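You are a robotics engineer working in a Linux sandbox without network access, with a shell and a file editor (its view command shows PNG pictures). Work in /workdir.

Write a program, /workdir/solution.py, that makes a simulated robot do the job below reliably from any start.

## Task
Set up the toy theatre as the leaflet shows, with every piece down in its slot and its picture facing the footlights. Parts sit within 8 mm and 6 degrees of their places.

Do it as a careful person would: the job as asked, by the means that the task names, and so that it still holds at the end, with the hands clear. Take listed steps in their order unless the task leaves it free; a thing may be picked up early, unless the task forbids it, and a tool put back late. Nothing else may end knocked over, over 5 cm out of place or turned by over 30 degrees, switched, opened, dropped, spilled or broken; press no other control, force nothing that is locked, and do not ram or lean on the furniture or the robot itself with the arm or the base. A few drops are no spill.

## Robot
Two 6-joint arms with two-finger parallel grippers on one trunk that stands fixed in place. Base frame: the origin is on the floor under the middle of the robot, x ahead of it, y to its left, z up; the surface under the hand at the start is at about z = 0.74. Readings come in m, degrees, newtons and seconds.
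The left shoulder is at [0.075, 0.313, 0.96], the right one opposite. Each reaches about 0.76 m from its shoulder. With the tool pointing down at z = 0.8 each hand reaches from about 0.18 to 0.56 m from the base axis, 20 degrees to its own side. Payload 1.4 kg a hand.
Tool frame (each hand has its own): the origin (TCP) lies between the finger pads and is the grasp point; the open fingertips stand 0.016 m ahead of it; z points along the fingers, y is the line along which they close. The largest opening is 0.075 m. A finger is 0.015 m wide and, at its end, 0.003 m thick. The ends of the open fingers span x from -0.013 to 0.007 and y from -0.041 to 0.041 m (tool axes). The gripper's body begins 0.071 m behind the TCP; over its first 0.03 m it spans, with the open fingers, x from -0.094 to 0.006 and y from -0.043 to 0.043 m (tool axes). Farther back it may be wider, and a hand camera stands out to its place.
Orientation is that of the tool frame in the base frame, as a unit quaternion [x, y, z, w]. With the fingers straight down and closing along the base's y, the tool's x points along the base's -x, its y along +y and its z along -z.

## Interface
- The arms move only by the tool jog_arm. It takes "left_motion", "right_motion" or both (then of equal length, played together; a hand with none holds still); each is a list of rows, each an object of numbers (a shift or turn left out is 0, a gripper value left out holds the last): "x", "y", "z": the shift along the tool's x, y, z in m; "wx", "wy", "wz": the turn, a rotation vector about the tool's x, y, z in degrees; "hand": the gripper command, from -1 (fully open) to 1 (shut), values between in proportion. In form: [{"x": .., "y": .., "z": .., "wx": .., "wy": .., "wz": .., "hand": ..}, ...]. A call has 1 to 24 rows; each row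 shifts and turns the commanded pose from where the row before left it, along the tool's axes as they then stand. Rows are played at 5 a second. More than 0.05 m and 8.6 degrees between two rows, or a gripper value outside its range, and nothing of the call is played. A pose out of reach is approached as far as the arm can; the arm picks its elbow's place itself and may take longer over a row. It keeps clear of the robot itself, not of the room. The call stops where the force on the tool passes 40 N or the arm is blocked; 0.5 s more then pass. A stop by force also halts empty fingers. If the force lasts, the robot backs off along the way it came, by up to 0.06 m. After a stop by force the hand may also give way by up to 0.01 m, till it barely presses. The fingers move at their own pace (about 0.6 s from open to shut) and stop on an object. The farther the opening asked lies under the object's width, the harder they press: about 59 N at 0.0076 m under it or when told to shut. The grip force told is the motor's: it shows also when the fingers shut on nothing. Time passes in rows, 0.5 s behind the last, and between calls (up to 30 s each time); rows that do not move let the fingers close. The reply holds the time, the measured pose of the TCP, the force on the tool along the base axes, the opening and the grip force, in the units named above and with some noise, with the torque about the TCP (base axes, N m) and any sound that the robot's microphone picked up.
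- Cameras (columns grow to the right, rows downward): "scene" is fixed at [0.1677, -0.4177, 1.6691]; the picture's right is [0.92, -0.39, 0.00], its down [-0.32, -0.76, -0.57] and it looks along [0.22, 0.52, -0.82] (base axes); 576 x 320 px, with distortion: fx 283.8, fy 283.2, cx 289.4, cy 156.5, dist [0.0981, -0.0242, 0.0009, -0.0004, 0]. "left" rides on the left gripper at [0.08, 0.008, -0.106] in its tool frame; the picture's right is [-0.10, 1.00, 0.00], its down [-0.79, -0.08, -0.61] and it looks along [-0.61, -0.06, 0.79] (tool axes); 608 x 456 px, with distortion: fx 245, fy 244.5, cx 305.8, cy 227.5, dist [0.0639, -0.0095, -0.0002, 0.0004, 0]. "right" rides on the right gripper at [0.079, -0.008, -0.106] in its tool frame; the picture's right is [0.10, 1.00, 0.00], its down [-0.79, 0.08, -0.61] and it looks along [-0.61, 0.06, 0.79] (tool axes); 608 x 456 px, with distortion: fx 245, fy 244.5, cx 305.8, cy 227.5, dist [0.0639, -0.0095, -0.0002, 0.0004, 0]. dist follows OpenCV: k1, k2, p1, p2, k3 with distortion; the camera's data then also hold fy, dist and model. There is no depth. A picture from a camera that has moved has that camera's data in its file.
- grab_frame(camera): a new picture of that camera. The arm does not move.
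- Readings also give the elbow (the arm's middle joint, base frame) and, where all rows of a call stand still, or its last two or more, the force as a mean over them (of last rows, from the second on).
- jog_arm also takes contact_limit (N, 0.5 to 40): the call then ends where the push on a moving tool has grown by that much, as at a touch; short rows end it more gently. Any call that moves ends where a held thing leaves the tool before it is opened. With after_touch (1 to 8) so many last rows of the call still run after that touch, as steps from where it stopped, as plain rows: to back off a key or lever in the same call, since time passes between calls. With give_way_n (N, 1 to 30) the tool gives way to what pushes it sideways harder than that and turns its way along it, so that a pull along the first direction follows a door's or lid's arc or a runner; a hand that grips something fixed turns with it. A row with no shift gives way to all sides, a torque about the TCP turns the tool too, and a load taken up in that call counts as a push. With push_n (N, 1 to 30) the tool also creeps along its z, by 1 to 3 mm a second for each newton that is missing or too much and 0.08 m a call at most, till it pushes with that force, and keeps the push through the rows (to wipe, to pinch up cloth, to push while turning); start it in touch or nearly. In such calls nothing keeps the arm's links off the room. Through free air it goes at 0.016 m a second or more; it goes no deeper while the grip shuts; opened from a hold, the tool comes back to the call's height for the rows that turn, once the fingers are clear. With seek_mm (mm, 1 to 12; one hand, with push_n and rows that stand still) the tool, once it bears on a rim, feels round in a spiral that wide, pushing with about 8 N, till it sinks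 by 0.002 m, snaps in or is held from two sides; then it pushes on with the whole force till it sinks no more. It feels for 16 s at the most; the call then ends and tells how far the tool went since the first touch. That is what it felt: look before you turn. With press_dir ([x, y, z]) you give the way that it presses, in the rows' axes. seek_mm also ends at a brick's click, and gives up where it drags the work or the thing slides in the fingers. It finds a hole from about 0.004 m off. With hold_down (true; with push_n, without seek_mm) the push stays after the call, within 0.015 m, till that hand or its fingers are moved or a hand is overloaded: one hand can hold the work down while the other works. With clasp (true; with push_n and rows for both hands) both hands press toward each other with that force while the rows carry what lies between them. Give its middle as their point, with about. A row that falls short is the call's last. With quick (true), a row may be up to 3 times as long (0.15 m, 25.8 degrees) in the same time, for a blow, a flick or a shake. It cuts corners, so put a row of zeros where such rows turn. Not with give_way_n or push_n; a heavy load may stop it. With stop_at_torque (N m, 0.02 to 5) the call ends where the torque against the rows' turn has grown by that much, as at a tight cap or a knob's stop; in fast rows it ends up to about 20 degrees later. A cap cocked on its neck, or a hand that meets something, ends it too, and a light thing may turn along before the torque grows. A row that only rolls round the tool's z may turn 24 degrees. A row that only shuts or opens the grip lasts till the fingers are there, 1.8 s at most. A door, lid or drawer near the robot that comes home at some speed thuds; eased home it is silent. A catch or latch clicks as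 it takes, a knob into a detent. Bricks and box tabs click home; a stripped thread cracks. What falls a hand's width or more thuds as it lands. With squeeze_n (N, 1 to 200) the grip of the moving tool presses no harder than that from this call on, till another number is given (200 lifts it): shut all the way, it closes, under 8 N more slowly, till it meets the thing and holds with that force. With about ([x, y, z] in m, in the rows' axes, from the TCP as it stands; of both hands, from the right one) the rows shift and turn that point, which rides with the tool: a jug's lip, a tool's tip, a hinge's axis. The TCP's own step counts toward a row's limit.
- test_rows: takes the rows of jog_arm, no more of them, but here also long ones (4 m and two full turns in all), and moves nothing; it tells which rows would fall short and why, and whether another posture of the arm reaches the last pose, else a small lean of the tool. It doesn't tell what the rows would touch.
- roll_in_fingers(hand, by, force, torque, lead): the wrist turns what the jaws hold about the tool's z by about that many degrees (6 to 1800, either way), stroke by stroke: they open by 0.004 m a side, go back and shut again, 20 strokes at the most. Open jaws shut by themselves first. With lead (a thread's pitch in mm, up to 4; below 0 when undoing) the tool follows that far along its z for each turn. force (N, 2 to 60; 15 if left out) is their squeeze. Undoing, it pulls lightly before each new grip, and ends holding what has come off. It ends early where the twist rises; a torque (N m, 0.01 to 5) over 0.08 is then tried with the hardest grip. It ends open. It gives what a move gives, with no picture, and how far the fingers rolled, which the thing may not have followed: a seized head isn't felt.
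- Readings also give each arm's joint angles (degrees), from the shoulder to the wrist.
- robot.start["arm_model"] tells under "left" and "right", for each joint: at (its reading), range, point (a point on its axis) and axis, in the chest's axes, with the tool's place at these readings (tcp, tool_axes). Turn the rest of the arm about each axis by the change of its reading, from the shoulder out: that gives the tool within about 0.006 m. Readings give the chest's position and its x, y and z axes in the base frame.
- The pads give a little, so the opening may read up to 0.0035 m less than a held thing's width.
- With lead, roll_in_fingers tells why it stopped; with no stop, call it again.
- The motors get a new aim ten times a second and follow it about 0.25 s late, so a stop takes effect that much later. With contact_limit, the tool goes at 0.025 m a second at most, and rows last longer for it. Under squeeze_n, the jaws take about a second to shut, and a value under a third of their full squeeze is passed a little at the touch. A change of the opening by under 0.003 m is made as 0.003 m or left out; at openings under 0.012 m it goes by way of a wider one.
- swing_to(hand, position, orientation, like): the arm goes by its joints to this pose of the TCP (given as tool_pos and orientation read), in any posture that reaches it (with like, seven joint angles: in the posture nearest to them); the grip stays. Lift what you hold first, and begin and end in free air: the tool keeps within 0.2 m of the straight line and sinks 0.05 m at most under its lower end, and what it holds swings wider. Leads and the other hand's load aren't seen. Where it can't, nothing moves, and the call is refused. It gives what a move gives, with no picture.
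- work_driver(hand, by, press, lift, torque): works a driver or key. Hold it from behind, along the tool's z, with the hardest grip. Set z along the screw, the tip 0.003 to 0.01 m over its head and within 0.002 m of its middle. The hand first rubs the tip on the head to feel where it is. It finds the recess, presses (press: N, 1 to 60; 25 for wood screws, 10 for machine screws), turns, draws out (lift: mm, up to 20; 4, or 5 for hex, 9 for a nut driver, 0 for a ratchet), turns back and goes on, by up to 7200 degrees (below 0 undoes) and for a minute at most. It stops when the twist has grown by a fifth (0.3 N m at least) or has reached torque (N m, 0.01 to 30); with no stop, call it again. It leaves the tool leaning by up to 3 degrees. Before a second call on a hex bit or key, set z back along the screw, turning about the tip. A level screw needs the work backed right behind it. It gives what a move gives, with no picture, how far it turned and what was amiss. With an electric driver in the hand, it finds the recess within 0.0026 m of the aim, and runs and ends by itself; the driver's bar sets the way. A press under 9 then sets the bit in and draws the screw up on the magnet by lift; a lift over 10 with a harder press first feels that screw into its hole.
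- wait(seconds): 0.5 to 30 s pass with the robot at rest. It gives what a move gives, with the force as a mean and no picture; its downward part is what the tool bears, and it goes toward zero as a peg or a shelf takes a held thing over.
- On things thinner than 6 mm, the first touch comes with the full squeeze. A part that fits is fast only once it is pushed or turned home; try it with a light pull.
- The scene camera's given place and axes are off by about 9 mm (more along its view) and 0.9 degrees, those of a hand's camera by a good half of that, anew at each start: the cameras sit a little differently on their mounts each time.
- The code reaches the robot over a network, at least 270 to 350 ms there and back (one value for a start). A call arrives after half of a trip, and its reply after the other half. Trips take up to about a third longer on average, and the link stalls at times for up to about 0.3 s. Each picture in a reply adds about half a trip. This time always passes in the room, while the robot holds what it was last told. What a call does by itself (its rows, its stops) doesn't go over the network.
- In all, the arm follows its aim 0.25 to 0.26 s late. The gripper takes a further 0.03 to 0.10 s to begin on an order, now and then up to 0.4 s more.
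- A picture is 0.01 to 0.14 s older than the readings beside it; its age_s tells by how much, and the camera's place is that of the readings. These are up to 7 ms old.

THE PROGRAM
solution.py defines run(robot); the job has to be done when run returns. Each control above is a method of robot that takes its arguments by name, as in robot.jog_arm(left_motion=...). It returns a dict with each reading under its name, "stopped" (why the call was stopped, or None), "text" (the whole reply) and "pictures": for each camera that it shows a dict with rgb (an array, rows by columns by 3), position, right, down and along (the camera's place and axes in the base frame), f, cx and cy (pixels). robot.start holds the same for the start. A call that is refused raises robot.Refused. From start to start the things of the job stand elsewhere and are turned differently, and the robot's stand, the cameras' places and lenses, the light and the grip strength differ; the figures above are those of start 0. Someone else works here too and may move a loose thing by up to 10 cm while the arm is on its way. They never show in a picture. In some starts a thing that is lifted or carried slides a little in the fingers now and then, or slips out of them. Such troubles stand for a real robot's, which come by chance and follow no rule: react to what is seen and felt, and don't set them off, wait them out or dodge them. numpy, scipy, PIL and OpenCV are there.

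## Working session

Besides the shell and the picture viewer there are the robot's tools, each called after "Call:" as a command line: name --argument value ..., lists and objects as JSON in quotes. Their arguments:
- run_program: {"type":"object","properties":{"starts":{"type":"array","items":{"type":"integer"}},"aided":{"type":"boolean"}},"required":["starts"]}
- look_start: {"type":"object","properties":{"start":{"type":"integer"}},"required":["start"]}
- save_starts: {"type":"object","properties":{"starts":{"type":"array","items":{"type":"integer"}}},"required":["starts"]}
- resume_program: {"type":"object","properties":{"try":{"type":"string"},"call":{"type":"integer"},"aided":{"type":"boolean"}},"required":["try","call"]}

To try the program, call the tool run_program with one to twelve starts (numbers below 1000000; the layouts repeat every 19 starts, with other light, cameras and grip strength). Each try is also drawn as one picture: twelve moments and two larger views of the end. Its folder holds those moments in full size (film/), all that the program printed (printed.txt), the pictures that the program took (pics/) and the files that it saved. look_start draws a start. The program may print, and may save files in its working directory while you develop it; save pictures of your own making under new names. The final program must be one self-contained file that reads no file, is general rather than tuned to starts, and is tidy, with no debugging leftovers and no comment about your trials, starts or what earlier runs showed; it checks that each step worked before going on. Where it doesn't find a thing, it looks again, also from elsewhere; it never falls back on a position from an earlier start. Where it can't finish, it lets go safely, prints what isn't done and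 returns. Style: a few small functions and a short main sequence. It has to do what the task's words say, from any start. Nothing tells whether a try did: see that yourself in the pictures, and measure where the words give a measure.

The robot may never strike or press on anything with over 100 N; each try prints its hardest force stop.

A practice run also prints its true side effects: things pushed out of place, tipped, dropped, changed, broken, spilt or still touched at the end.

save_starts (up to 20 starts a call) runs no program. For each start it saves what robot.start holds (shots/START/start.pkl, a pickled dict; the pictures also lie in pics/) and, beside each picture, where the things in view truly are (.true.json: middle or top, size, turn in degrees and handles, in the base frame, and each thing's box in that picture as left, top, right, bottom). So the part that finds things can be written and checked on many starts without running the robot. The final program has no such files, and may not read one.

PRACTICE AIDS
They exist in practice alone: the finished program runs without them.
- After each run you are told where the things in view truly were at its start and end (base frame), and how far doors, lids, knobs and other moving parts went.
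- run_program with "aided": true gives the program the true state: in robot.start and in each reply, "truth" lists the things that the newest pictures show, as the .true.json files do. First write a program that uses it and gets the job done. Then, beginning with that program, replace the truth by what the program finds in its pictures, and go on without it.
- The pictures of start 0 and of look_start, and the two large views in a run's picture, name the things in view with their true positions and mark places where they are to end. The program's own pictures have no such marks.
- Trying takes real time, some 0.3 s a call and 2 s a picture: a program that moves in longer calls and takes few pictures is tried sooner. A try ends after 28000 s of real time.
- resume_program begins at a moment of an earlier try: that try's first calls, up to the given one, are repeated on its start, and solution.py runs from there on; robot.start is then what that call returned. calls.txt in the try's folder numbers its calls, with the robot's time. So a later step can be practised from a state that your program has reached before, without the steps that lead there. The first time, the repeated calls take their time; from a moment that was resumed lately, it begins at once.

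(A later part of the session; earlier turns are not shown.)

Call:
run_program --starts '[62,63,64,65,66,67,68,69]'

```text
start 62: the program ran to its end; ended at 962 s after 381 calls; force stops 0; side effects: none; picture: runs/026_start62/film.png
truly, at the start (base frame, m): theatre stage middle [0.425, 0.0, 0.764], turned -85.0 degrees; blue wave cutout middle [0.339, 0.327, 0.786], turned -78.0 degrees; ship cutout middle [0.311, -0.29, 0.81], turned -80.0 degrees; teal wave cutout middle [0.334, -0.417, 0.775], turned -80.0 degrees; lighthouse cutout middle [0.393, -0.406, 0.829], turned -80.0 degrees; castle cutout middle [0.385, 0.398, 0.826], turned -78.0 degrees; tree cutout middle [0.41, 0.281, 0.834], turned -78.0 degrees; cliff cutout middle [0.372, -0.288, 0.832], turned -80.0 degrees; sky backdrop middle [0.456, 0.352, 0.841], turned -78.0 degrees; theatre arch middle [0.441, -0.336, 0.858], turned -80.0 degrees; brass footlight middle [0.485, 0.381, 0.76], turned -54.0 degrees; brass footlight middle [0.248, -0.161, 0.76], turned 13.0 degrees; scenery holder middle [0.368, 0.333, 0.756], turned -78.0 degrees; scenery holder middle [0.353, -0.353, 0.756], turned -80.0 degrees
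truly, at the end (base frame, m): theatre stage middle [0.425, 0.0, 0.764], turned -85.0 degrees; blue wave cutout middle [0.485, 0.005, 0.802], turned -85.0 degrees; ship cutout middle [0.452, -0.003, 0.826], turned -85.0 degrees; teal wave cutout middle [0.417, -0.001, 0.791], turned -85.0 degrees; lighthouse cutout middle [0.478, 0.092, 0.845], turned -85.0 degrees; castle cutout middle [0.493, -0.082, 0.842], turned -85.0 degrees; tree cutout middle [0.398, -0.102, 0.85], turned -85.0 degrees; cliff cutout middle [0.381, 0.096, 0.848], turned -85.0 degrees; sky backdrop middle [0.521, 0.008, 0.857], turned -85.0 degrees; theatre arch middle [0.357, -0.005, 0.874], turned -85.0 degrees; brass footlight middle [0.321, 0.052, 0.794], turned 89.0 degrees; brass footlight middle [0.331, -0.069, 0.794], turned 89.0 degrees; scenery holder middle [0.355, 0.344, 0.756], turned -78.0 degrees; scenery holder middle [0.352, -0.353, 0.756], turned -80.0 degrees
[381] The theatre is set up.
calls 382 robot 962 real 1060 cpu 183

start 63: the program ran to its end; ended at 1020 s after 407 calls; force stops 1, the hardest at 40 N; side effects: none; picture: runs/026_start63/film.png
truly, at the start (base frame, m): theatre stage middle [0.401, -0.002, 0.764], turned -89.0 degrees; blue wave cutout middle [0.348, 0.357, 0.786], turned -98.0 degrees; ship cutout middle [0.424, -0.278, 0.81], turned -78.0 degrees; teal wave cutout middle [0.45, -0.404, 0.775], turned -78.0 degrees; lighthouse cutout middle [0.509, -0.392, 0.829], turned -78.0 degrees; castle cutout middle [0.416, 0.408, 0.826], turned -98.0 degrees; tree cutout middle [0.399, 0.289, 0.834], turned -98.0 degrees; cliff cutout middle [0.484, -0.274, 0.832], turned -78.0 degrees; sky backdrop middle [0.467, 0.34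, 0.841], turned -98.0 degrees; theatre arch middle [0.555, -0.32, 0.858], turned -78.0 degrees; brass footlight middle [0.557, 0.238, 0.76], turned 28.0 degrees; brass footlight middle [0.26, -0.327, 0.76], turned 87.0 degrees; scenery holder middle [0.378, 0.353, 0.756], turned -98.0 degrees; scenery holder middle [0.467, -0.339, 0.756], turned -78.0 degrees
truly, at the end (base frame, m): theatre stage middle [0.401, -0.002, 0.764], turned -89.0 degrees; blue wave cutout middle [0.461, -0.001, 0.802], turned -89.0 degrees; ship cutout middle [0.427, -0.007, 0.826], turned -89.0 degrees; teal wave cutout middle [0.393, -0.002, 0.791], turned -89.0 degrees; lighthouse cutout middle [0.459, 0.086, 0.845], turned -89.0 degrees; castle cutout middle [0.463, -0.089, 0.842], turned -89.0 degrees; tree cutout middle [0.367, -0.104, 0.85], turned -89.0 degrees; cliff cutout middle [0.362, 0.097, 0.848], turned -89.0 degrees; sky backdrop middle [0.497, 0.0, 0.857], turned -89.0 degrees; theatre arch middle [0.329, -0.004, 0.874], turned -89.0 degrees; brass footlight middle [0.299, 0.055, 0.794], turned -31.0 degrees; brass footlight middle [0.302, -0.064, 0.794], turned -122.0 degrees; scenery holder middle [0.377, 0.351, 0.756], turned -99.0 degrees; scenery holder middle [0.437, -0.356, 0.756], turned -65.0 degrees
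[407] The theatre is set up.
calls 408 robot 1020 real 1178 cpu 199

start 64: the program ran to its end; ended at 1335 s after 523 calls; force stops 0; side effects: none; picture: runs/026_start64/film.png
truly, at the start (base frame, m): theatre stage middle [0.511, -0.059, 0.764], turned -87.0 degrees; blue wave cutout middle [0.468, 0.289, 0.786], turned -101.0 degrees; ship cutout middle [0.416, -0.338, 0.81], turned -86.0 degrees; teal wave cutout middle [0.425, -0.467, 0.775], turned -86.0 degrees; lighthouse cutout middle [0.485, -0.462, 0.829], turned -86.0 degrees; castle cutout middle [0.538, 0.337, 0.826], turned -101.0 degrees; tree cutout middle [0.516, 0.219, 0.834], turned -101.0 degrees; cliff cutout middle [0.477, -0.343, 0.832], turned -86.0 degrees; sky backdrop middle [0.586, 0.267, 0.841], turned -101.0 degrees; theatre arch middle [0.541, -0.399, 0.858], turned -86.0 degrees; brass footlight middle [0.34, 0.319, 0.76], turned 0.0 degrees; brass footlight middle [0.325, -0.189, 0.76], turned 88.0 degrees; scenery holder middle [0.498, 0.283, 0.756], turned -101.0 degrees; scenery holder middle [0.451, -0.405, 0.756], turned -86.0 degrees
truly, at the end (base frame, m): theatre stage middle [0.495, -0.071, 0.764], turned -88.0 degrees; blue wave cutout middle [0.556, -0.07, 0.802], turned -88.0 degrees; ship cutout middle [0.522, -0.076, 0.826], turned -88.0 degrees; teal wave cutout middle [0.488, -0.071, 0.791], turned -88.0 degrees; lighthouse cutout middle [0.552, 0.018, 0.845], turned -88.0 degrees; castle cutout middle [0.559, -0.157, 0.842], turned -88.0 degrees; tree cutout middle [0.463, -0.172, 0.85], turned -88.0 degrees; cliff cutout middle [0.456, 0.027, 0.848], turned -88.0 degrees; sky backdrop middle [0.591, -0.067, 0.857],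 turned -88.0 degrees; theatre arch middle [0.423, -0.075, 0.874], turned -88.0 degrees; brass footlight middle [0.394, -0.015, 0.794], turned -138.0 degrees; brass footlight middle [0.398, -0.135, 0.794], turned 11.0 degrees; scenery holder middle [0.451, -0.405, 0.756], turned -86.0 degrees
[283] lighthouse: the lighthouse has shifted in the fingers
[313] lighthouse: the lighthouse has shifted in the fingers
[523] The theatre is set up.
calls 524 robot 1334 real 1490 cpu 281

start 65: the program ran to its end; ended at 918 s after 368 calls; force stops 0; side effects: none; picture: runs/026_start65/film.png
truly, at the start (base frame, m): theatre stage middle [0.509, 0.148, 0.764], turned -172.0 degrees; blue wave cutout middle [0.381, 0.49, 0.786], turned -88.0 degrees; ship cutout middle [0.385, -0.123, 0.81], turned -90.0 degrees; teal wave cutout middle [0.384, -0.252, 0.775], turned -90.0 degrees; lighthouse cutout middle [0.444, -0.253, 0.829], turned -90.0 degrees; castle cutout middle [0.439, 0.552, 0.826], turned -88.0 degrees; tree cutout middle [0.443, 0.432, 0.834], turned -88.0 degrees; cliff cutout middle [0.445, -0.133, 0.832], turned -90.0 degrees; sky backdrop middle [0.501, 0.494, 0.841], turned -88.0 degrees; theatre arch middle [0.505, -0.193, 0.858], turned -90.0 degrees; brass footlight middle [0.294, 0.159, 0.76], turned -9.0 degrees; brass footlight middle [0.601, -0.081, 0.76], turned 166.0 degrees; scenery holder middle [0.415, -0.192, 0.756], turned -90.0 degrees; scenery holder middle [0.411, 0.491, 0.756], turned -88.0 degrees
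truly, at the end (base frame, m): theatre stage middle [0.509, 0.148, 0.764], turned -172.0 degrees; blue wave cutout middle [0.517, 0.088, 0.802], turned -172.0 degrees; ship cutout middle [0.507, 0.121, 0.826], turned -172.0 degrees; teal wave cutout middle [0.507, 0.156, 0.791], turned -172.0 degrees; lighthouse cutout middle [0.604, 0.101, 0.845], turned -172.0 degrees; castle cutout middle [0.431, 0.076, 0.842], turned -172.0 degrees; tree cutout middle [0.404, 0.169, 0.85], turned -172.0 degrees; cliff cutout middle [0.603, 0.198, 0.848], turned -172.0 degrees; sky backdrop middle [0.521, 0.053, 0.857], turned -172.0 degrees; theatre arch middle [0.498, 0.216, 0.874], turned -172.0 degrees; brass footlight middle [0.554, 0.255, 0.794], turned -80.0 degrees; brass footlight middle [0.435, 0.238, 0.794], turned 144.0 degrees; scenery holder middle [0.411, 0.491, 0.756], turned -88.0 degrees; scenery holder middle [0.415, -0.192, 0.756], turned -90.0 degrees
[368] The theatre is set up.
calls 369 robot 918 real 1011 cpu 176

start 66: the program ran to its end; ended at 866 s after 370 calls; force stops 0; side effects: none; picture: runs/026_start66/film.png
truly, at the start (base frame, m): theatre stage middle [0.444, 0.063, 0.764], turned -88.0 degrees; blue wave cutout middle [0.375, 0.396, 0.786], turned -79.0 degrees; ship cutout middle [0.448, -0.21, 0.81], turned -106.0 degrees; teal wave cutout middle [0.412, -0.333, 0.775], turned -106.0 degrees; lighthouse cutout middle [0.47, -0.35, 0.829], turned -106.0 degrees; castle cutout middle [0.423, 0.466, 0.826], turned -79.0 degrees; tree cutout middle [0.446, 0.349, 0.834], turned -79.0 degrees; cliff cutout middle [0.503, -0.235, 0.832], turned -106.0 degrees; sky backdrop middle [0.493, 0.419, 0.841],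 turned -79.0 degrees; theatre arch middle [0.544, -0.309, 0.858], turned -106.0 degrees; brass footlight middle [0.58, 0.268, 0.76], turned -91.0 degrees; brass footlight middle [0.275, -0.056, 0.76], turned 0.0 degrees; scenery holder middle [0.405, 0.402, 0.756], turned -79.0 degrees; scenery holder middle [0.458, -0.284, 0.756], turned -106.0 degrees
truly, at the end (base frame, m): theatre stage middle [0.444, 0.063, 0.764], turned -88.0 degrees; blue wave cutout middle [0.504, 0.065, 0.802], turned -89.0 degrees; ship cutout middle [0.47, 0.058, 0.826], turned -88.0 degrees; teal wave cutout middle [0.436, 0.063, 0.791], turned -88.0 degrees; lighthouse cutout middle [0.501, 0.152, 0.845], turned -88.0 degrees; castle cutout middle [0.506, -0.024, 0.842], turned -88.0 degrees; tree cutout middle [0.41, -0.038, 0.85], turned -88.0 degrees; cliff cutout middle [0.405, 0.161, 0.848], turned -89.0 degrees; sky backdrop middle [0.54, 0.066, 0.857], turned -88.0 degrees; theatre arch middle [0.372, 0.062, 0.874], turned -88.0 degrees; brass footlight middle [0.342, 0.121, 0.794], turned 60.0 degrees; brass footlight middle [0.345, 0.0, 0.794], turned 10.0 degrees; scenery holder middle [0.405, 0.402, 0.756], turned -79.0 degrees
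[370] The theatre is set up.
calls 371 robot 866 real 980 cpu 155

start 67: the program ran to its end; ended at 1177 s after 479 calls; force stops 0; side effects: none; picture: runs/026_start67/film.png
truly, at the start (base frame, m): theatre stage middle [0.394, 0.112, 0.764], turned 1.0 degrees; blue wave cutout middle [0.446, 0.403, 0.786], turned -87.0 degrees; ship cutout middle [0.395, -0.099, 0.81], turned -91.0 degrees; teal wave cutout middle [0.392, -0.228, 0.775], turned -91.0 degrees; lighthouse cutout middle [0.452, -0.229, 0.829], turned -91.0 degrees; castle cutout middle [0.502, 0.466, 0.826], turned -87.0 degrees; tree cutout middle [0.51, 0.347, 0.834], turned -87.0 degrees; cliff cutout middle [0.455, -0.109, 0.832], turned -91.0 degrees; sky backdrop middle [0.566, 0.41, 0.841], turned -87.0 degrees; theatre arch middle [0.513, -0.17, 0.858], turned -91.0 degrees; brass footlight middle [0.328, 0.467, 0.76], turned -24.0 degrees; scenery holder middle [0.476, 0.405, 0.756], turned -87.0 degrees; scenery holder middle [0.423, -0.168, 0.756], turned -91.0 degrees
truly, at the end (base frame, m): theatre stage middle [0.394, 0.112, 0.764], turned 1.0 degrees; blue wave cutout middle [0.393, 0.171, 0.802], turned 1.0 degrees; ship cutout middle [0.399, 0.137, 0.826], turned 1.0 degrees; teal wave cutout middle [0.394, 0.103, 0.791], turned 1.0 degrees; lighthouse cutout middle [0.305, 0.17, 0.845], turned 1.0 degrees; castle cutout middle [0.481, 0.173, 0.842], turned 1.0 degrees; tree cutout middle [0.494, 0.077, 0.85], turned 1.0 degrees; cliff cutout middle [0.294, 0.074, 0.848], turned 1.0 degrees; sky backdrop middle [0.392, 0.208, 0.857], turned 1.0 degrees; theatre arch middle [0.394, 0.04, 0.874], turned 1.0 degrees; brass footlight middle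 [0.455, 0.013, 0.794], turned 45.0 degrees; scenery holder middle [0.447, 0.423, 0.756], turned -99.0 degrees
[48] second footlight: the second footlight is not seen where it was
[76] second footlight: the fingers missed the second footlight
[479] The theatre is set up.
calls 480 robot 1177 real 1312 cpu 208

start 68: the program ran to its end; ended at 757 s after 314 calls; force stops 0; side effects: none; picture: runs/026_start68/film.png
truly, at the start (base frame, m): theatre stage middle [0.464, -0.001, 0.764], turned 6.0 degrees; blue wave cutout middle [0.301, 0.298, 0.786], turned -80.0 degrees; ship cutout middle [0.332, -0.266, 0.81], turned -74.0 degrees; teal wave cutout middle [0.368, -0.39, 0.775], turned -74.0 degrees; lighthouse cutout middle [0.425, -0.374, 0.829], turned -74.0 degrees; castle cutout middle [0.35, 0.368, 0.826], turned -80.0 degrees; tree cutout middle [0.371, 0.25, 0.834], turned -80.0 degrees; cliff cutout middle [0.392, -0.258, 0.832], turned -74.0 degrees; sky backdrop middle [0.419, 0.319, 0.841], turned -80.0 degrees; theatre arch middle [0.466, -0.299, 0.858], turned -74.0 degrees; brass footlight middle [0.282, 0.519, 0.749], turned 24.0 degrees; brass footlight middle [0.572, -0.375, 0.76], turned 68.0 degrees; scenery holder middle [0.331, 0.304, 0.756], turned -80.0 degrees; scenery holder middle [0.38, -0.324, 0.756], turned -74.0 degrees
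truly, at the end (base frame, m): theatre stage middle [0.464, -0.001, 0.764], turned 6.0 degrees; blue wave cutout middle [0.457, 0.058, 0.802], turned 6.0 degrees; ship cutout middle [0.467, 0.025, 0.826], turned 6.0 degrees; teal wave cutout middle [0.465, -0.009, 0.791], turned 6.0 degrees; lighthouse cutout middle [0.371, 0.05, 0.845], turned 6.0 degrees; castle cutout middle [0.545, 0.067, 0.842], turned 5.0 degrees; tree cutout middle [0.568, -0.027, 0.85], turned 6.0 degrees; cliff cutout middle [0.368, -0.047, 0.848], turned 6.0 degrees; sky backdrop middle [0.455, 0.094, 0.857], turned 6.0 degrees; theatre arch middle [0.471, -0.076, 0.874], turned 6.0 degrees; brass footlight middle [0.533, -0.095, 0.794], turned 121.0 degrees; brass footlight middle [0.414, -0.107, 0.794], turned 51.0 degrees; scenery holder middle [0.33, 0.303, 0.756], turned -80.0 degrees; scenery holder middle [0.38, -0.324, 0.756], turned -74.0 degrees
[314] The theatre is set up.
calls 315 robot 756 real 863 cpu 127

start 69: the program ran to its end; ended at 897 s after 370 calls; force stops 0; side effects: none; picture: runs/026_start69/film.png
truly, at the start (base frame, m): theatre stage middle [0.464, 0.103, 0.764], turned -90.0 degrees; blue wave cutout middle [0.339, 0.437, 0.786], turned -100.0 degrees; ship cutout middle [0.525, -0.175, 0.81], turned -112.0 degrees; teal wave cutout middle [0.477, -0.295, 0.775], turned -112.0 degrees; lighthouse cutout middle [0.532, -0.317, 0.829], turned -112.0 degrees; castle cutout middle [0.409, 0.486, 0.826], turned -100.0 degrees; tree cutout middle [0.388, 0.368, 0.834], turned -100.0 degrees; cliff cutout middle [0.578, -0.206, 0.832], turned -112.0 degrees; sky backdrop middle [0.458, 0.417, 0.841], turned -100.0 degrees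; theatre arch middle [0.611, -0.284, 0.858], turned -112.0 degrees; brass footlight middle [0.301, 0.169, 0.76], turned -113.0 degrees; brass footlight middle [0.312, -0.073, 0.76], turned -128.0 degrees; scenery holder middle [0.369, 0.432, 0.756], turned -100.0 degrees; scenery holder middle [0.527, -0.25, 0.756], turned -112.0 degrees
truly, at the end (base frame, m): theatre stage middle [0.464, 0.103, 0.764], turned -90.0 degrees; blue wave cutout middle [0.524, 0.103, 0.802], turned -90.0 degrees; ship cutout middle [0.49, 0.097, 0.826], turned -90.0 degrees; teal wave cutout middle [0.456, 0.103, 0.791], turned -90.0 degrees; lighthouse cutout middle [0.524, 0.19, 0.845], turned -90.0 degrees; castle cutout middle [0.524, 0.014, 0.842], turned -90.0 degrees; tree cutout middle [0.429, 0.003, 0.85], turned -90.0 degrees; cliff cutout middle [0.428, 0.202, 0.848], turned -90.0 degrees; sky backdrop middle [0.56, 0.103, 0.857], turned -90.0 degrees; theatre arch middle [0.389, 0.102, 0.874], turned -90.0 degrees; brass footlight middle [0.364, 0.042, 0.794], turned -140.0 degrees; brass footlight middle [0.364, 0.163, 0.794], turned 61.0 degrees; scenery holder middle [0.369, 0.432, 0.756], turned -100.0 degrees
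[51] second footlight: the left arm was stopped: stopped in row 10 (left hand): the held thing left the tool; the commanded pose is now the measured one
[370] The theatre is set up.
calls 371 robot 897 real 990 cpu 147
```

```bash
cd /workdir && ls runs | tail -9 && grep -n -i "stop" runs/026_start63/dev.txt | head -20; grep -n -i "stop" runs/026_start63/calls.txt | head; cat runs/026_start63/printed.txt | tail -5
```

```text
025_start9
026_start62
026_start63
026_start64
026_start65
026_start66
026_start67
026_start68
026_start69
142:[122 299s] !! stopped in row 1 (left hand): the force on the tool passed its limit at 40 N (the readings are from after the stop); the commanded pose is now the measured one
[407] The theatre is set up.
calls 408 robot 1020 real 1178 cpu 199
```

View /workdir/runs/026_start63/film.png

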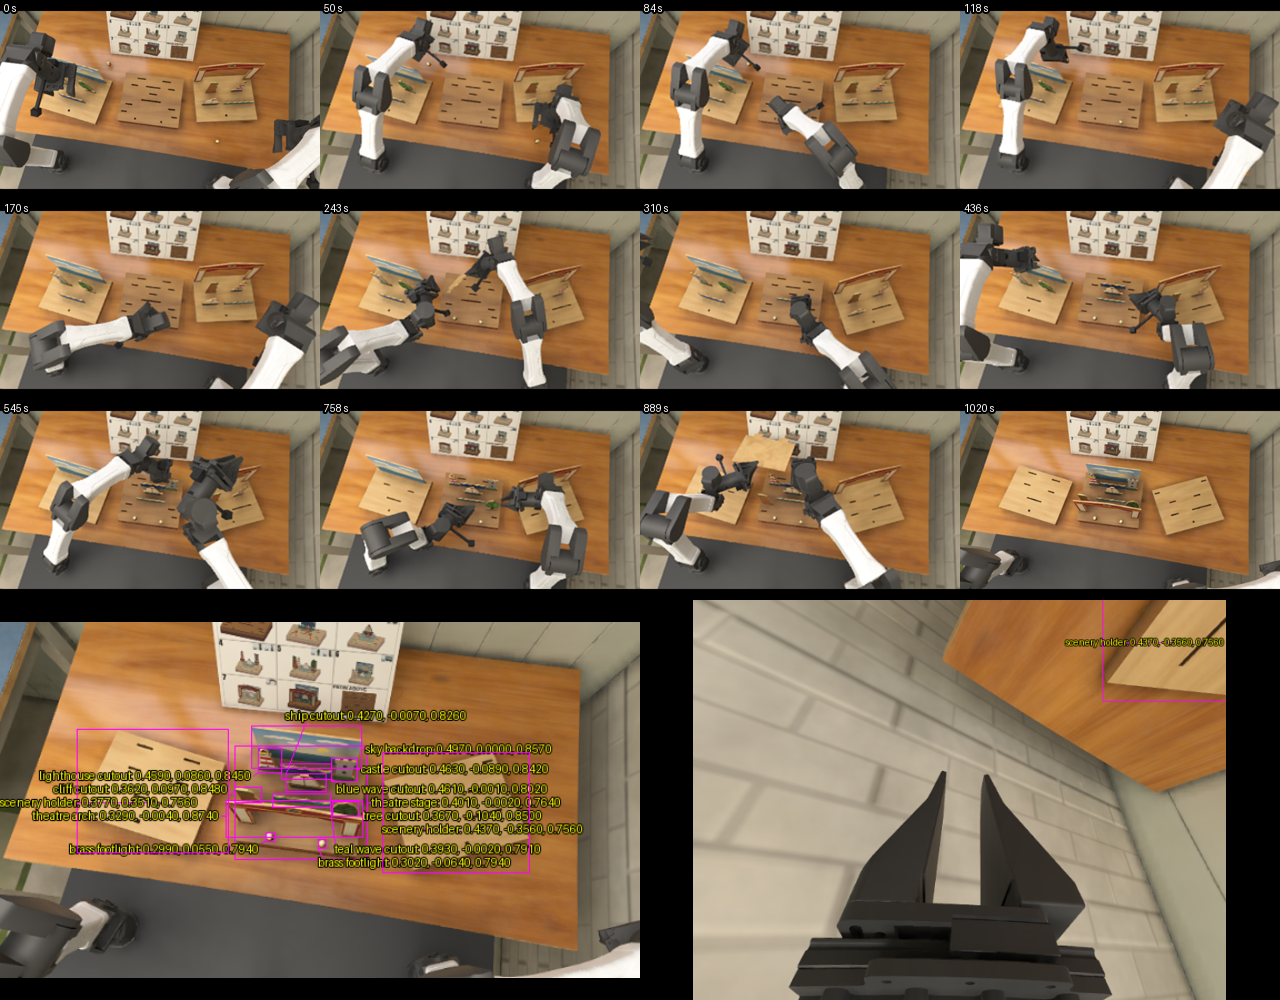

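```bash
cd /workdir && awk -F'[][ ]' '$2>=66 && $2<=135' runs/026_start63/dev.txt | grep -v "off_pl" | cut -c1-230; sed -n 68,130p runs/026_start63/calls.txt | cut -c1-160
```

```text
[69 180s] look right right h:0.85 stage:0.99 
[71 183s] look right right h:0.86 teal wa:0.61 stage:1.00 
[72 186s]   line right miss [-1.7 -1.4  0.2] [-0.1 -0.  -0.3] F [-0.3, 0.7, 0.7]
[73 188s]   got [ 2.   0.   1.1  0.  -0.   0. ] gap 0.0043
[74 193s]   line right miss [8.1 7.1 0.9] [ 2.3 -0.8  1.3] F [3.6, 5.3, -0.6]
[75 193s] look right right h:0.71 teal wa:0.41 ship:0.08 
[76 196s]   line right miss [10.4  9.5  0.9] [ 2.9 -1.2  0.6] F [2.7, 4.5, -1.7]
[77 196s] look right right h:0.72 teal wa:0.59 ship:0.08 arch:0.62 
[78 199s]   line right miss [12.6 11.5  1.2] [ 3.3 -1.5  0.2] F [2.2, 5.0, -1.7]
[79 199s] look right right h:0.73 ship:0.15 arch:0.61 
[80 201s]   line right miss [ 0.9  1.8 -0.2] [ 0.5 -0.2 -0.1] F [0.6, 1.5, 0.6]
[82 204s]   line right miss [-1.1  0.4  1.7] [-0.1 -0.2  0.4] F [-0.1, -0.5, -2.2]
[83 204s] look right right h:0.81 arch:0.65 stage:0.99 
[83 204s] TAKE  teal wave
[83 204s]   first_grip  teal wave -> (26.2 right 96) cpu 2.8
[83 204s]   grip [52. 24.  0.] z [-0.17 -0.98  0.  ] y [-0. -0. -1.]
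[83 204s] GRASP  right teal wave 96 [0. 0. 0.]
[87 219s] look right right h:0.88 
[89 222s] look right right h:0.94 
[90 224s]   line right miss [-1.2 -1.2  1.3] [-0.1 -0.1  0.2] F [-0.5, 0.2, 1.4]
[91 226s]   got [-0.5  0.  -0.4  0.  -0.1  0. ] gap 0.0043
[91 226s] HOLD right teal wave [53. 24.  0.]
[92 228s]   line right miss [-0.5 -0.1 -1.9] [ 0.1 -0.1  0. ] F [5.4, -2.6, -1.2]
[92 228s] HAND_OVER  right teal wave 207
[97 246s] look left left ho:0.89 stage:0.98 leaflet:0.91 teal wa:0.86  grip[ 0.7  0.  -0.4  0.1  0.2 -0. ]
[97 246s]   grip [-52.  20.   0.] z [ 0.77 -0.64  0.  ] y [-0. -0. -1.]
[97 246s] GRASP  left teal wave 207 [0. 0. 0.]
[100 254s] look left stage:0.98 right h:0.84 leaflet:0.70 teal wa:0.54  grip[ 0.8  0.  -0.2  0.1  0.2 -0. ]
[102 257s] look left stage:0.98 right h:0.82 leaflet:0.74 teal wa:0.70  grip[-0.4  0.1  1.   0.1 -0.2  0.3]
[103 260s]   line left miss [ 1.2  0.2 -1.7] [0.3 0.  0.3] F [-2.8, 2.5, 0.6]
[104 261s]   got [-0.5  0.   2.7  0.   0.   0. ] gap 0.0043
[104 261s] HOLD left teal wave [-50.  19.   0.]
[106 264s]   line right miss [-1.2 -0.7 -2.5] [0.2 0.1 0.2] F [0.6, 0.8, -1.7]
[106 264s] INSERT  left teal wave stage [ 0. -8.  0.]
[108 269s] look left stage:0.92 right h:0.83 ship:0.50 lightho:0.58 leaflet:0.71  grip[-0.  0.  0.  0.  0.  0.] seat[  3.2  51.8 -10.9   2.9   0.1   2. ]
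[110 276s] look right stage:0.87 left ho:0.82 castle:0.57 right h:1.00 leaflet:0.71 teal wa:0.80  grip[-1.9 -0.1 -1.2  0.2 -0.6 -0.1] seat[  2.8  49.  -11.4   3.1   0.1   1.4]
[112 279s] look left stage:0.90 right h:0.77 lightho:0.49 leaflet:0.75  grip[-1.8 -0.1 -1.3  0.2 -0.6 -0.1] seat[-1.3 32.3 -1.2  0.   0.5 -0. ]
[113 281s]   line left miss [-1.4 -1.6 -1.3] [0.1 0.1 0.2] F [0.2, 0.9, 1.7]
[114 281s] look right left ho:0.81 castle:0.57 stage:0.82 right h:1.00 leaflet:0.68 teal wa:0.89  grip[-2.7 -0.1 -1.2  0.3 -0.5 -0.1] seat[ 0.6 25.4  0.3  0.5 -0.1  0.1]
[115 284s]   line left miss [ 0.8 -1.1  6.4] [ 0.3 -0.9 -0. ] F [-1.4, 1.6, 4.6]
[116 284s] look right left ho:0.80 castle:0.54 stage:0.66 right h:1.00 leaflet:0.69 teal wa:0.91  grip[-3.  -0.2 -1.4  0.4 -0.1 -0.1] seat[ 1.5 19.4 -1.4  0.  -0.1  1.3]
[117 288s]   line left miss [ 1.1  1.9 15.8] [ 0.5 -1.3 -0.7] F [-2.1, 5.7, 9.8]
[118 288s] look right left ho:0.80 castle:0.62 stage:0.66 right h:0.98 leaflet:0.72 teal wa:0.93  grip[-3.6 -0.2 -1.1  0.5  1.5 -0.2] seat[ 0.4 17.2 -3.1 -0.7  0.2  2.9]
[119 292s]   line left miss [ 0.   6.  11.4] [ 0.3 -0.9 -1.2] F [-3.3, 7.8, 10.1]
[120 292s] look right left ho:0.80 castle:0.58 stage:0.62 right h:0.98 leaflet:0.70 teal wa:0.92  grip[-5.5 -0.1 -0.9  0.6 11.  -0.1] seat[-1.7 11.1 -3.5 -1.   0.8 10.3]
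[121 297s]   line left miss [-0.9  7.7 17.3] [ 0.7  0.  -1.3] F [-6.0, 9.4, 12.7]
[122 299s] !! stopped in row 1 (left hand): the force on the tool passed its limit at 40 N (the readings are from after the stop); the commanded pose is now the measured one
[123 301s]   line left miss [-1.5  1.8 -1.2] [ 0.3  0.8 -0.2] F [-0.2, -0.9, -0.4]
[123 301s] CHECK_SLOT  teal wave stage [ 0. -8.  0.]
[124 301s] look right stage:0.90 left ho:0.84 castle:0.62 right h:1.00 leaflet:0.69 
[124 301s] TAKE  blue wave
[124 301s]   first_grip  blue wave -> (4.94 left 384) cpu 0.1
[124 301s]   grip [-48.  40.   0.] z [ 0.5  -0.87  0.  ] y [0. 0. 1.]
[124 301s] GRASP  left blue wave 384 [0. 0. 0.]
[128 313s] look left left ho:0.90 
[130 316s] look left left ho:0.92 
[131 319s]   line left miss [-3.3  0.1  2. ] [-0.1  0.  -0.5] F [1.2, 2.4, 0.0]
[132 320s]   got [ 1.6  0.  -0.8  0.   0.1  0. ] gap 0.0043
[132 320s] HOLD left blue wave [-47.  41.   0.]
[133 323s]   line left miss [1.  1.1 0.5] [ 0.2 -0.4  0.2] F [-0.3, 0.7, -1.2]
[133 323s] INSERT  left blue wave stage [ 0. 60.  0.]
68 180.0 s jog_arm
69 180.4 s grab_frame
70 183.1 s jog_arm
71 183.4 s grab_frame
72 186.3 s jog_arm
73 187.5 s jog_arm
74 192.6 s jog_arm
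75 192.9 s grab_frame
76 195.6 s jog_arm
77 196.1 s grab_frame
78 198.9 s jog_arm
79 199.2 s grab_frame
80 200.7 s jog_arm
81 202.0 s jog_arm
82 204.0 s jog_arm
83 204.4 s grab_frame
84 208.8 s jog_arm
85 214.8 s jog_arm
86 219.4 s jog_arm
87 219.8 s grab_frame
88 221.5 s jog_arm
89 221.8 s grab_frame
90 224.3 s jog_arm
91 225.5 s jog_arm
92 228.5 s jog_arm
93 235.7 s jog_arm
94 237.3 s jog_arm
95 243.2 s jog_arm
96 245.8 s jog_arm
97 246.2 s grab_frame
98 248.1 s jog_arm
99 253.8 s jog_arm
100 254.1 s grab_frame
101 256.6 s jog_arm
102 256.9 s grab_frame
103 259.9 s jog_arm
104 261.1 s jog_arm
105 262.4 s jog_arm
106 264.4 s jog_arm
107 269.2 s jog_arm
108 269.5 s grab_frame
109 276.1 s jog_arm
110 276.4 s grab_frame
111 278.6 s jog_arm
112 278.9 s grab_frame
113 280.7 s jog_arm
114 281.1 s grab_frame
115 283.6 s jog_arm
116 283.9 s grab_frame
117 287.9 s jog_arm
118 288.3 s grab_frame
119 292.3 s jog_arm
120 292.6 s grab_frame
121 297.4 s jog_arm
122 298.6 s jog_arm
123 300.6 s jog_arm
124 301.0 s grab_frame
125 303.8 s jog_arm
126 309.7 s jog_arm
127 312.9 s jog_arm
128 313.2 s grab_frame
129 315.5 s jog_arm
130 315.8 s grab_frame
```

```bash
cd /workdir && cat src/90_actions.py
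```

```text
# ---------------------------------------------------------------- handling things

TAPS = [np.sqrt(max(n - 1, 0)) * MM * np.array([np.sin(2.4 * n), np.cos(2.4 * n)]) for n in range(10)]
PRESSES = np.array([(1, 0), (8, 1), (15, 2)]) * MM
IN_HAND = spread([1.2, 0.2, 1.2], [0.3, 1.2, 0.3])


def near(shop, arm, tool):
    """Brings an arm to the open space that is nearest to a tool pose."""
    q = arm.reach(tool)
    if arm.room(q) < 0:
        raise Trouble(f'a place is beyond the {arm.side} arm')
    shop.go(arm, way_out(Space(arm, shop.other(arm) if shop.other(arm).load else None), q)[0][-1])


def grasp(shop, arm, part, index, turn=np.eye(4)):
    """Shuts a hand on a part, and returns the grip as it came out. For a grip by the edges the fingertips feel for the ground."""
    thing, grip, width = shop.things[part.name], turn @ part.grips[index], part.widths[index]
    by_edges = part.by_edges(width)
    arm.set_gap(width + AJAR)
    near(shop, arm, thing.pose() @ grip @ BACK_OFF)
    view = shop.look(arm.side)
    if not shop.holding(thing):
        confirm(shop, view, thing)
    shop.go(arm, arm.reach(thing.pose() @ grip @ BACK_OFF))
    shop.look(arm.side)
    arm.line(thing.pose() @ grip @ rigid((0, 0, 0.007 * by_edges)), 0.005, free=not by_edges)
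    arm.set_gap(0)
    if abs(arm.gap + MM - width) > (7 if by_edges else 2.2) * MM:
        arm.release()
        view = examine(shop, arm, part, thing.pose())
        confirm(shop, view, thing)
        if view.shares.get(thing, 1) < 0.45:
            shop.lose(thing)
        raise Trouble(f'the fingers missed the {part.name}')
    miss = twist_between(thing.pose() @ grip, arm.pose()) * [1, 0, 1, 0, 1, 0]
    return grip @ rigid(miss[:3], miss[3:])


def hold(arm, thing, grip):
    thing.put(arm.link, inverse(grip), spread(0, 2) if thing.shape is LAMP else spread(2, 4) * (arm.gap > 0.01))
    thing.doubt(IN_HAND, arm.pose())
    arm.load, arm.setbacks = thing, 0
    arm.servo.doubt(0.15 * DEG)


def raised(shop, arm, tool, least, more):
    """A tool pose, raised by a least height, and by as much more as there is room for."""
    poses = np.array([shifted(tool, UP * height) for height in np.linspace(least, least + more, 7)])
    free = (arm.room(arm.reach(poses)) > DEG) & (Space(arm, shop.other(arm)).clearance(arm.reach(poses)) > 1.5 * MM)
    return poses[np.argmin(np.r_[free[1:], False])]


def can_lift(arm, height):
    return arm.room(arm.reach(shifted(arm.pose(), UP * height))) > 0


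def lift(shop, arm, least):
    """Raises a load straight up, with some height to spare, since the arm sags and the load may tilt."""
    goal = raised(shop, arm, arm.pose(), least, 0.024)
    for _ in range(2):
        if goal[2, 3] - arm.pose()[2, 3] > 0.005:
            arm.line(goal, 0.005)


def take(shop, part):
    cost, arm, index = first_grip(shop, part)
    if np.isinf(cost):
        raise Trouble(f'the {part.name} cannot be reached')
    with part.trying(index):
        thing = shop.things[part.name]
        grip = grasp(shop, arm, part, index, best_turn(arm, part, thing.pose(), index)[1])
        if not can_lift(arm, part.depth + 0.008):
            arm.release()
            raise Trouble(f'the {part.name} cannot be lifted by this grip')
        hold(arm, thing, grip)
        lift(shop, arm, part.depth + 0.008)


def hand_over(shop, giver, part, index):
    thing, taker = giver.load, shop.other(giver)
    turn = part.turns[np.argmin(part.handover_costs(*giver.grip())[:, index])]
    with part.trying(index):
        shop.go(giver, meeting(giver, taker, turn @ part.grips[index], part.widths[index]))
        confirm(shop, examine(shop, taker, part, thing.pose()), thing)
        hold(taker, thing, grasp(shop, taker, part, index, turn))
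        giver.release()


def lay_down(shop, arm, part, pose):
    thing = arm.load
    pose = pose @ best_turn(arm, part, pose)[1]
    near(shop, arm, shifted(pose @ inverse(thing.local), UP * 0.015))
    shop.look(arm.side)
    arm.line([shifted(pose @ inverse(thing.local), UP * z) for z in (0.015, MM)], 0.004)
    put_loose(shop.scene, part.name, pose).may_have_slid(3, 6)
    arm.release()


def off_place(part, pose, place):
    """Where a part's feet are, from their place at the bottom of a slot: how far aside they are, and how high the highest is."""
    offsets = carried(pose, part.feet) - carried(place, part.feet)
    return offsets[:, :2].mean(0), offsets[:, 2].max()


class Insertion:
    """A held part on its way into a slot. Heights are counted from where it sits at the bottom."""

    def __init__(self, shop, arm, part, board, place):
        self.shop, self.arm, self.part, self.board, self.place = shop, arm, part, board, place
        self.thing, self.watcher, self.rim = arm.load, shop.watcher(arm), part.depth
        self.turn = best_turn(arm, part, board.pose() @ place)[1]

    def tool(self, height, aside=(0, 0)):
        return self.board.pose() @ rigid((*aside, height)) @ self.place @ self.turn @ inverse(self.thing.local)

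    def offset(self):
        return off_place(self.part, inverse(self.board.pose()) @ self.thing.pose(), self.place)

    def hovering(self):
        return raised(self.shop, self.arm, self.tool(self.rim), 0.003, 0.009)

    def watch_from_aside(self):
        tool = self.tool(self.rim)
        return examine(self.shop, self.shop.other(self.arm), self.part, tool @ self.thing.local, self.arm.reach(tool))

    def approach(self):
        """Brings the part over the slot, and makes sure that both are where they are thought to be."""
        shop, arm = self.shop, self.arm
        near(shop, arm, self.hovering())
        view = shop.look(arm.side)
        if self.watcher is not arm:
            view = self.watch_from_aside()
            confirm(shop, view, self.thing)
        confirm(shop, view, self.board)
        if np.isinf(working_strain(arm, self.part, self.tool(0), arm.gap + MM, LEEWAY)):
            raise Trouble(f'the {self.part.name} has shifted in the fingers')
        shop.go(arm, arm.reach(self.hovering()))

    def lower(self, aside):
        """Measures once more just over the rim, and then aims only so deep that a miss is a light tap."""
        self.shop.look(self.arm.side)
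        self.arm.line(self.tool(self.rim + 0.005, aside), 0.003)
        confirm(self.shop, self.shop.look(self.watcher.side), self.board)
        self.arm.line([self.tool(self.rim + 0.002, aside), self.tool(self.rim - 0.01, aside)], 0.003, free=False)

    def press_home(self):
        """If the part has found the slot's mouth, presses it down with a growing wiggle. Tells whether it got to the bottom."""
        for lead, wiggle in PRESSES:
            self.shop.look(self.watcher.side)
            mouth, height = self.offset()
            if height > self.rim - 0.0016:
                return False
            self.arm.line([self.tool(z, mouth + wiggle * way) for z, way in zip(np.linspace(height, -lead, len(RING)), RING)], free=False)
            if self.offset()[1] < 0.004:
                return True
        return False

    def withdraw(self):
        self.arm.line(raised(self.shop, self.arm, self.arm.pose(), self.rim + 0.004 - self.offset()[1], 0.009), 0.004)


def insert(shop, arm, part, board, place):
    """Puts a held part into a slot. Where it meets the rim, it is lifted and tried again, each time a little farther aside."""
    insertion, drift = Insertion(shop, arm, part, board, place), np.zeros(2)
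    insertion.approach()
    for count, spot in enumerate(TAPS):
        if part.is_lamp and count % 3 == 1:
            insertion.watch_from_aside()
        insertion.lower(spot - drift)
        if insertion.press_home():
            arm.load.put(board, place, IN_SLOT)
            arm.release()
            return check_slot(shop, part, board, place)
        drift = np.clip(drift + 0.5 * (insertion.offset()[0] - spot), -0.008, 0.008)
        insertion.withdraw()
    arm.setbacks += 2
    raise Trouble(f'the {part.name} does not go into its slot')


def sits_in(shop, part, board, place):
    """Tells whether a part, as last seen, is down in a slot; if so, it goes with that board from now on."""
    thing = shop.things[part.name]
    local = inverse(board.pose()) @ thing.pose()
    if off_place(part, local, place)[1] > 0.004 or norm(carried(local, part.points) - carried(place, part.points)).mean() > 0.007:
        return False
    thing.put(board, shifted(place, [local[0, 3] - place[0, 3], 0, 0]), IN_SLOT)
    return True


def check_slot(shop, part, board, place):
    """Measures whether a part has come to rest down in a slot."""
    thing = shop.things[part.name]
    arms = sorted(shop.arms.values(), key=lambda arm: -norm(arm.pose()[:3, 3] - thing.pose()[:3, 3]))
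    for attempt, arm in enumerate(arms[:1] + arms[::-1]):
        thing.put(board, place, spread([2, 4, 1], 1.5))
        view = examine(shop, arm, part, thing.pose()) if attempt else shop.look(arm.side)
        confirm(shop, view, board)
        if view.shares.get(thing, 0) > 0.65:
            if sits_in(shop, part, board, place):
                return
            raise Trouble(f'the {part.name} is not down in its slot')
    shop.lose(thing)
    raise Trouble(f'the {part.name} is not seen in its slot')


def carry_on(shop, arm, part):
    """Seats a held part, or else changes the grip in the cheapest way. Tells whether the part is seated.

    The more setbacks there have been with this grip, the sooner another way is tried.
    """
    stage = shop.things['stage']
    direct = best_turn(arm, part, stage.pose() @ part.seat)[0] + 6 * arm.setbacks
    options = [(direct, insert, (stage, part.seat)), (LAST_RESORT, put_aside, ())]
    if direct > REGRIP + 3:
        onward, from_rests = detours(shop, part)
        for (board, place), cost in from_rests:
            cost += best_turn(arm, part, pose_on(board, place))[0] + RNG.uniform(2, 5) * arm.setbacks
            options.append((cost, insert, (board, place)) if board else (cost, lay_down, (place,)))
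        costs = part.handover_costs(*arm.grip()).min(0) + part.faults + onward[list(SIDES).index(shop.other(arm).side)]
        options.append((costs.min(), hand_over, (np.argmin(costs),)))
    _, action, arguments = best = min(options, key=lambda option: option[0])
    arm.setbacks += 1
    action(shop, arm, part, *arguments)
    return best is options[0]


def put_aside(shop, arm, part):
    """Leaves a held part on a free spot of the table, as low down as the grip allows."""
    poses = random_poses((0.2, -0.55, 0), (0.55, 0.55, 0), 5000)
    poses = poses[shop.table.beyond(poses[:, :3, :3] @ part.shape.middle + poses[:, :3, 3]) < -0.06]
    poses[:, 2, 3] = TABLE_Z + (LAMP.RADIUS if part.is_lamp else 0.003) - (poses[:, 2, :3] @ part.points.T).min(1)
    heights = poses[:, 2, 3] + poses[:, 2, :3] @ part.points.mean(0)
    costs = strain(Space(arm), shifted(poses @ inverse(arm.load.local), UP * 0.006)[None]) + 100 * heights
    if np.isinf(costs.min()):
        raise Trouble(f'there is no room for the {part.name}')
    lay_down(shop, arm, part, poses[np.argmin(costs)])


def secure(shop, arm):
    """A load that is gone, or that can't be drawn out of a slot, is given up as lost. One that is low down is lifted clear."""
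    thing = arm.load
    arm.jog([{}], may_stop=True)
    sunk = -over_ground_by(shop.scene, thing.shape, thing.pose()[None])[0]
    if arm.gap < 2 * MM:
        shop.lose(thing)
        arm.load = None
    elif sunk > 0 and not can_lift(arm, sunk + 0.004):
        shop.lose(thing)
        arm.release()
    elif sunk > -0.002:
        lift(shop, arm, sunk + 0.004)


def find_load(shop, arm):
    """Finds how far a cutout has slid and swung round in the fingers, without moving it."""
    thing, tool = arm.load, arm.pose()
    poses = [tool @ rigid(turn=(0, turn * DEG, 0)) @ thing.local for turn in range(0, 360, 15)]
    around = np.array([carried(pose, thing.shape.middle) for pose in poses])
    for facing in (None, tool[:3, 1], -tool[:3, 1]):
        view = shop.look('scene') if facing is None else shop.watch(shop.free_arms(), around, facing, 0.3)
        if search(view, thing.name, poses, spread([14, 14, 2], [1, 1, 7]), 15):
            return hold(arm, thing, inverse(thing.pose()) @ tool)


def recover(shop, trouble):
    """Sees to what the hands hold, and parks an empty one that may be barring the way."""
    for arm in shop.arms.values():
        with suppress(Trouble):
            if arm.load:
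                secure(shop, arm)
            elif isinstance(trouble, NoWay):
                shop.rest(arm)
            if arm.load and isinstance(trouble, Swung) and arm.load.shape is not LAMP:
                find_load(shop, arm)


# ---------------------------------------------------------------- bringing a board within reach

SLIDE_LIMIT, TURN_LIMIT = 0.042, 22


def awkwardness(shop, board, parts, enough=np.inf):
    """How far it goes beyond an easy reach to take the parts from a board or from beside it, or to seat them on it, each in its turn."""
    before, stage, total = shop.scene.state(), shop.things['stage'], 0
    for part in parts:
        thing = shop.things[part.name]
        if (board in (stage, thing.parent) or thing.parent is None) and total < enough:
            costs = costs_at(shop, part, stage.pose() @ part.seat if board is stage else thing.pose()) + part.faults - part.faults.min()
            total += np.clip(costs.min() - 3.5, 0, 15)
        thing.parent, thing.local = stage, part.seat
    shop.scene.restore(before)
    return total


def slides_freely(shop, board, goal):
    moving, way = shop.scene.with_riders(board), twist_between(board.pose(), goal)
    points = np.vstack([board.shape.edges(None)[0][::5]] + [carried(thing.local, thing.shape.balls()[0]) for thing in moving[1:]])
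    gaps = [gap_around(shop, carried(board.pose() @ rigid(way[:3] * t, way[3:] * t), points), moving) for t in np.linspace(0, 1, 4)]
    return min(gaps) > min(gaps[0] - MM, 0.01)


def best_handle(shop, board, goal, parts):
    """The cost of sliding a board by a cutout that stands in it, with the arm, that part and the index of the grip.

    The pinch bears little torque, so the grip should lie on the line along which the table's friction acts.
    """
    start, way, options = board.pose(), twist_between(board.pose(), goal), [(np.inf,)]
    pull = np.r_[way[:2], 0.15 ** 2 * way[5]] / np.hypot(norm(way[:2]), 0.15 * way[5])
    for part, arm in product(parts, shop.arms.values()):
        thing = shop.things.get(part.name)
        if thing and thing.parent is board and not part.is_lamp:
            x, y, height = (thing.local @ part.grips)[:, :3, 3].T
            costs = np.where(part.widths < 0.01, part.faults / 3, np.inf) + 60 * np.abs(pull[2] - x * pull[1] + y * pull[0]) + 40 * height
            for board.local in (goal, start):
                tools = thing.pose() @ part.grips
                costs += strain(Space(arm, None, 0.005 + AJAR, without=thing), np.array([tools, tools @ BACK_OFF]))
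            options.append((costs.min(), arm, part, np.argmin(costs)))
    return min(options, key=lambda option: option[0])


def better_place(shop, board, parts, left):
    """A place close to a board's own from which its parts are easier to reach, and the handle to slide it by; or None."""
    start, home, best = board.pose(), shop.homes.get(board.name, board.pose()), None
    least = awkwardness(shop, board, left)
    ways = [np.array([-np.cos(heading), np.sin(heading), 0]) for heading in np.arange(-2, 3) * 35 * DEG]
    shifts = [np.zeros(3)] + [size * SLIDE_LIMIT * way for size in (0.5, 1) for way in ways]
    for shift, turn in product(shifts if least > 2 else [], np.array([0, -0.5, 0.5, -1, 1]) * TURN_LIMIT * DEG):
        goal = shifted(home @ rigid(turn=(0, 0, turn)), shift)
        if norm(twist_between(start, goal) * [1, 1, 0, 0, 0, 0.15]) > 0.01 and slides_freely(shop, board, goal):
            board.local = goal
            cost = 1 + awkwardness(shop, board, left, least)
            board.local = start
            handle = best_handle(shop, board, goal, parts) if cost < least else (np.inf,)
            if cost + handle[0] / 4 < least:
                least, best = cost + handle[0] / 4, (goal, *handle[1:])
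    return best


def slide(shop, board, goal, arm, part, index):
    """Slides a board over the table. The soft arm lags behind its aim, so the aim is carried on by what is still missing."""
    with part.trying(index):
        grasp(shop, arm, part, index)
    shop.homes.setdefault(board.name, board.pose())
    held, lead = inverse(board.pose()) @ arm.pose(), np.eye(4)
    try:
        for _ in range(3):
            arm.line(goal @ lead @ held, 0.003, free=False)
            x, y, _, _, _, turn = twist_between(board.pose(), arm.pose() @ inverse(held))
            board.local = board.local @ rigid((x, y, 0), (0, 0, turn))
            board.may_have_slid(6, 3)
            confirm(shop, shop.look(arm.side), board)
            x, y, _, _, _, turn = twist_between(board.pose(), goal)
            if np.hypot(x, y) < 0.004 and abs(turn) < 2.5 * DEG:
                break
            lead = lead @ rigid(0.7 * np.clip([x, y, 0], -0.015, 0.015), (0, 0, 0.7 * np.clip(turn, -8 * DEG, 8 * DEG)))
    finally:
        arm.line(arm.pose(), free=False)
        arm.release()
        board.may_have_slid(2, 1)
    shop.look(arm.side)


def bring_within_reach(shop, parts, left):
    for name in ('stage', *HOLDERS):
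        plan = better_place(shop, shop.things[name], parts, left)
        if plan:
            slide(shop, shop.things[name], *plan)
```

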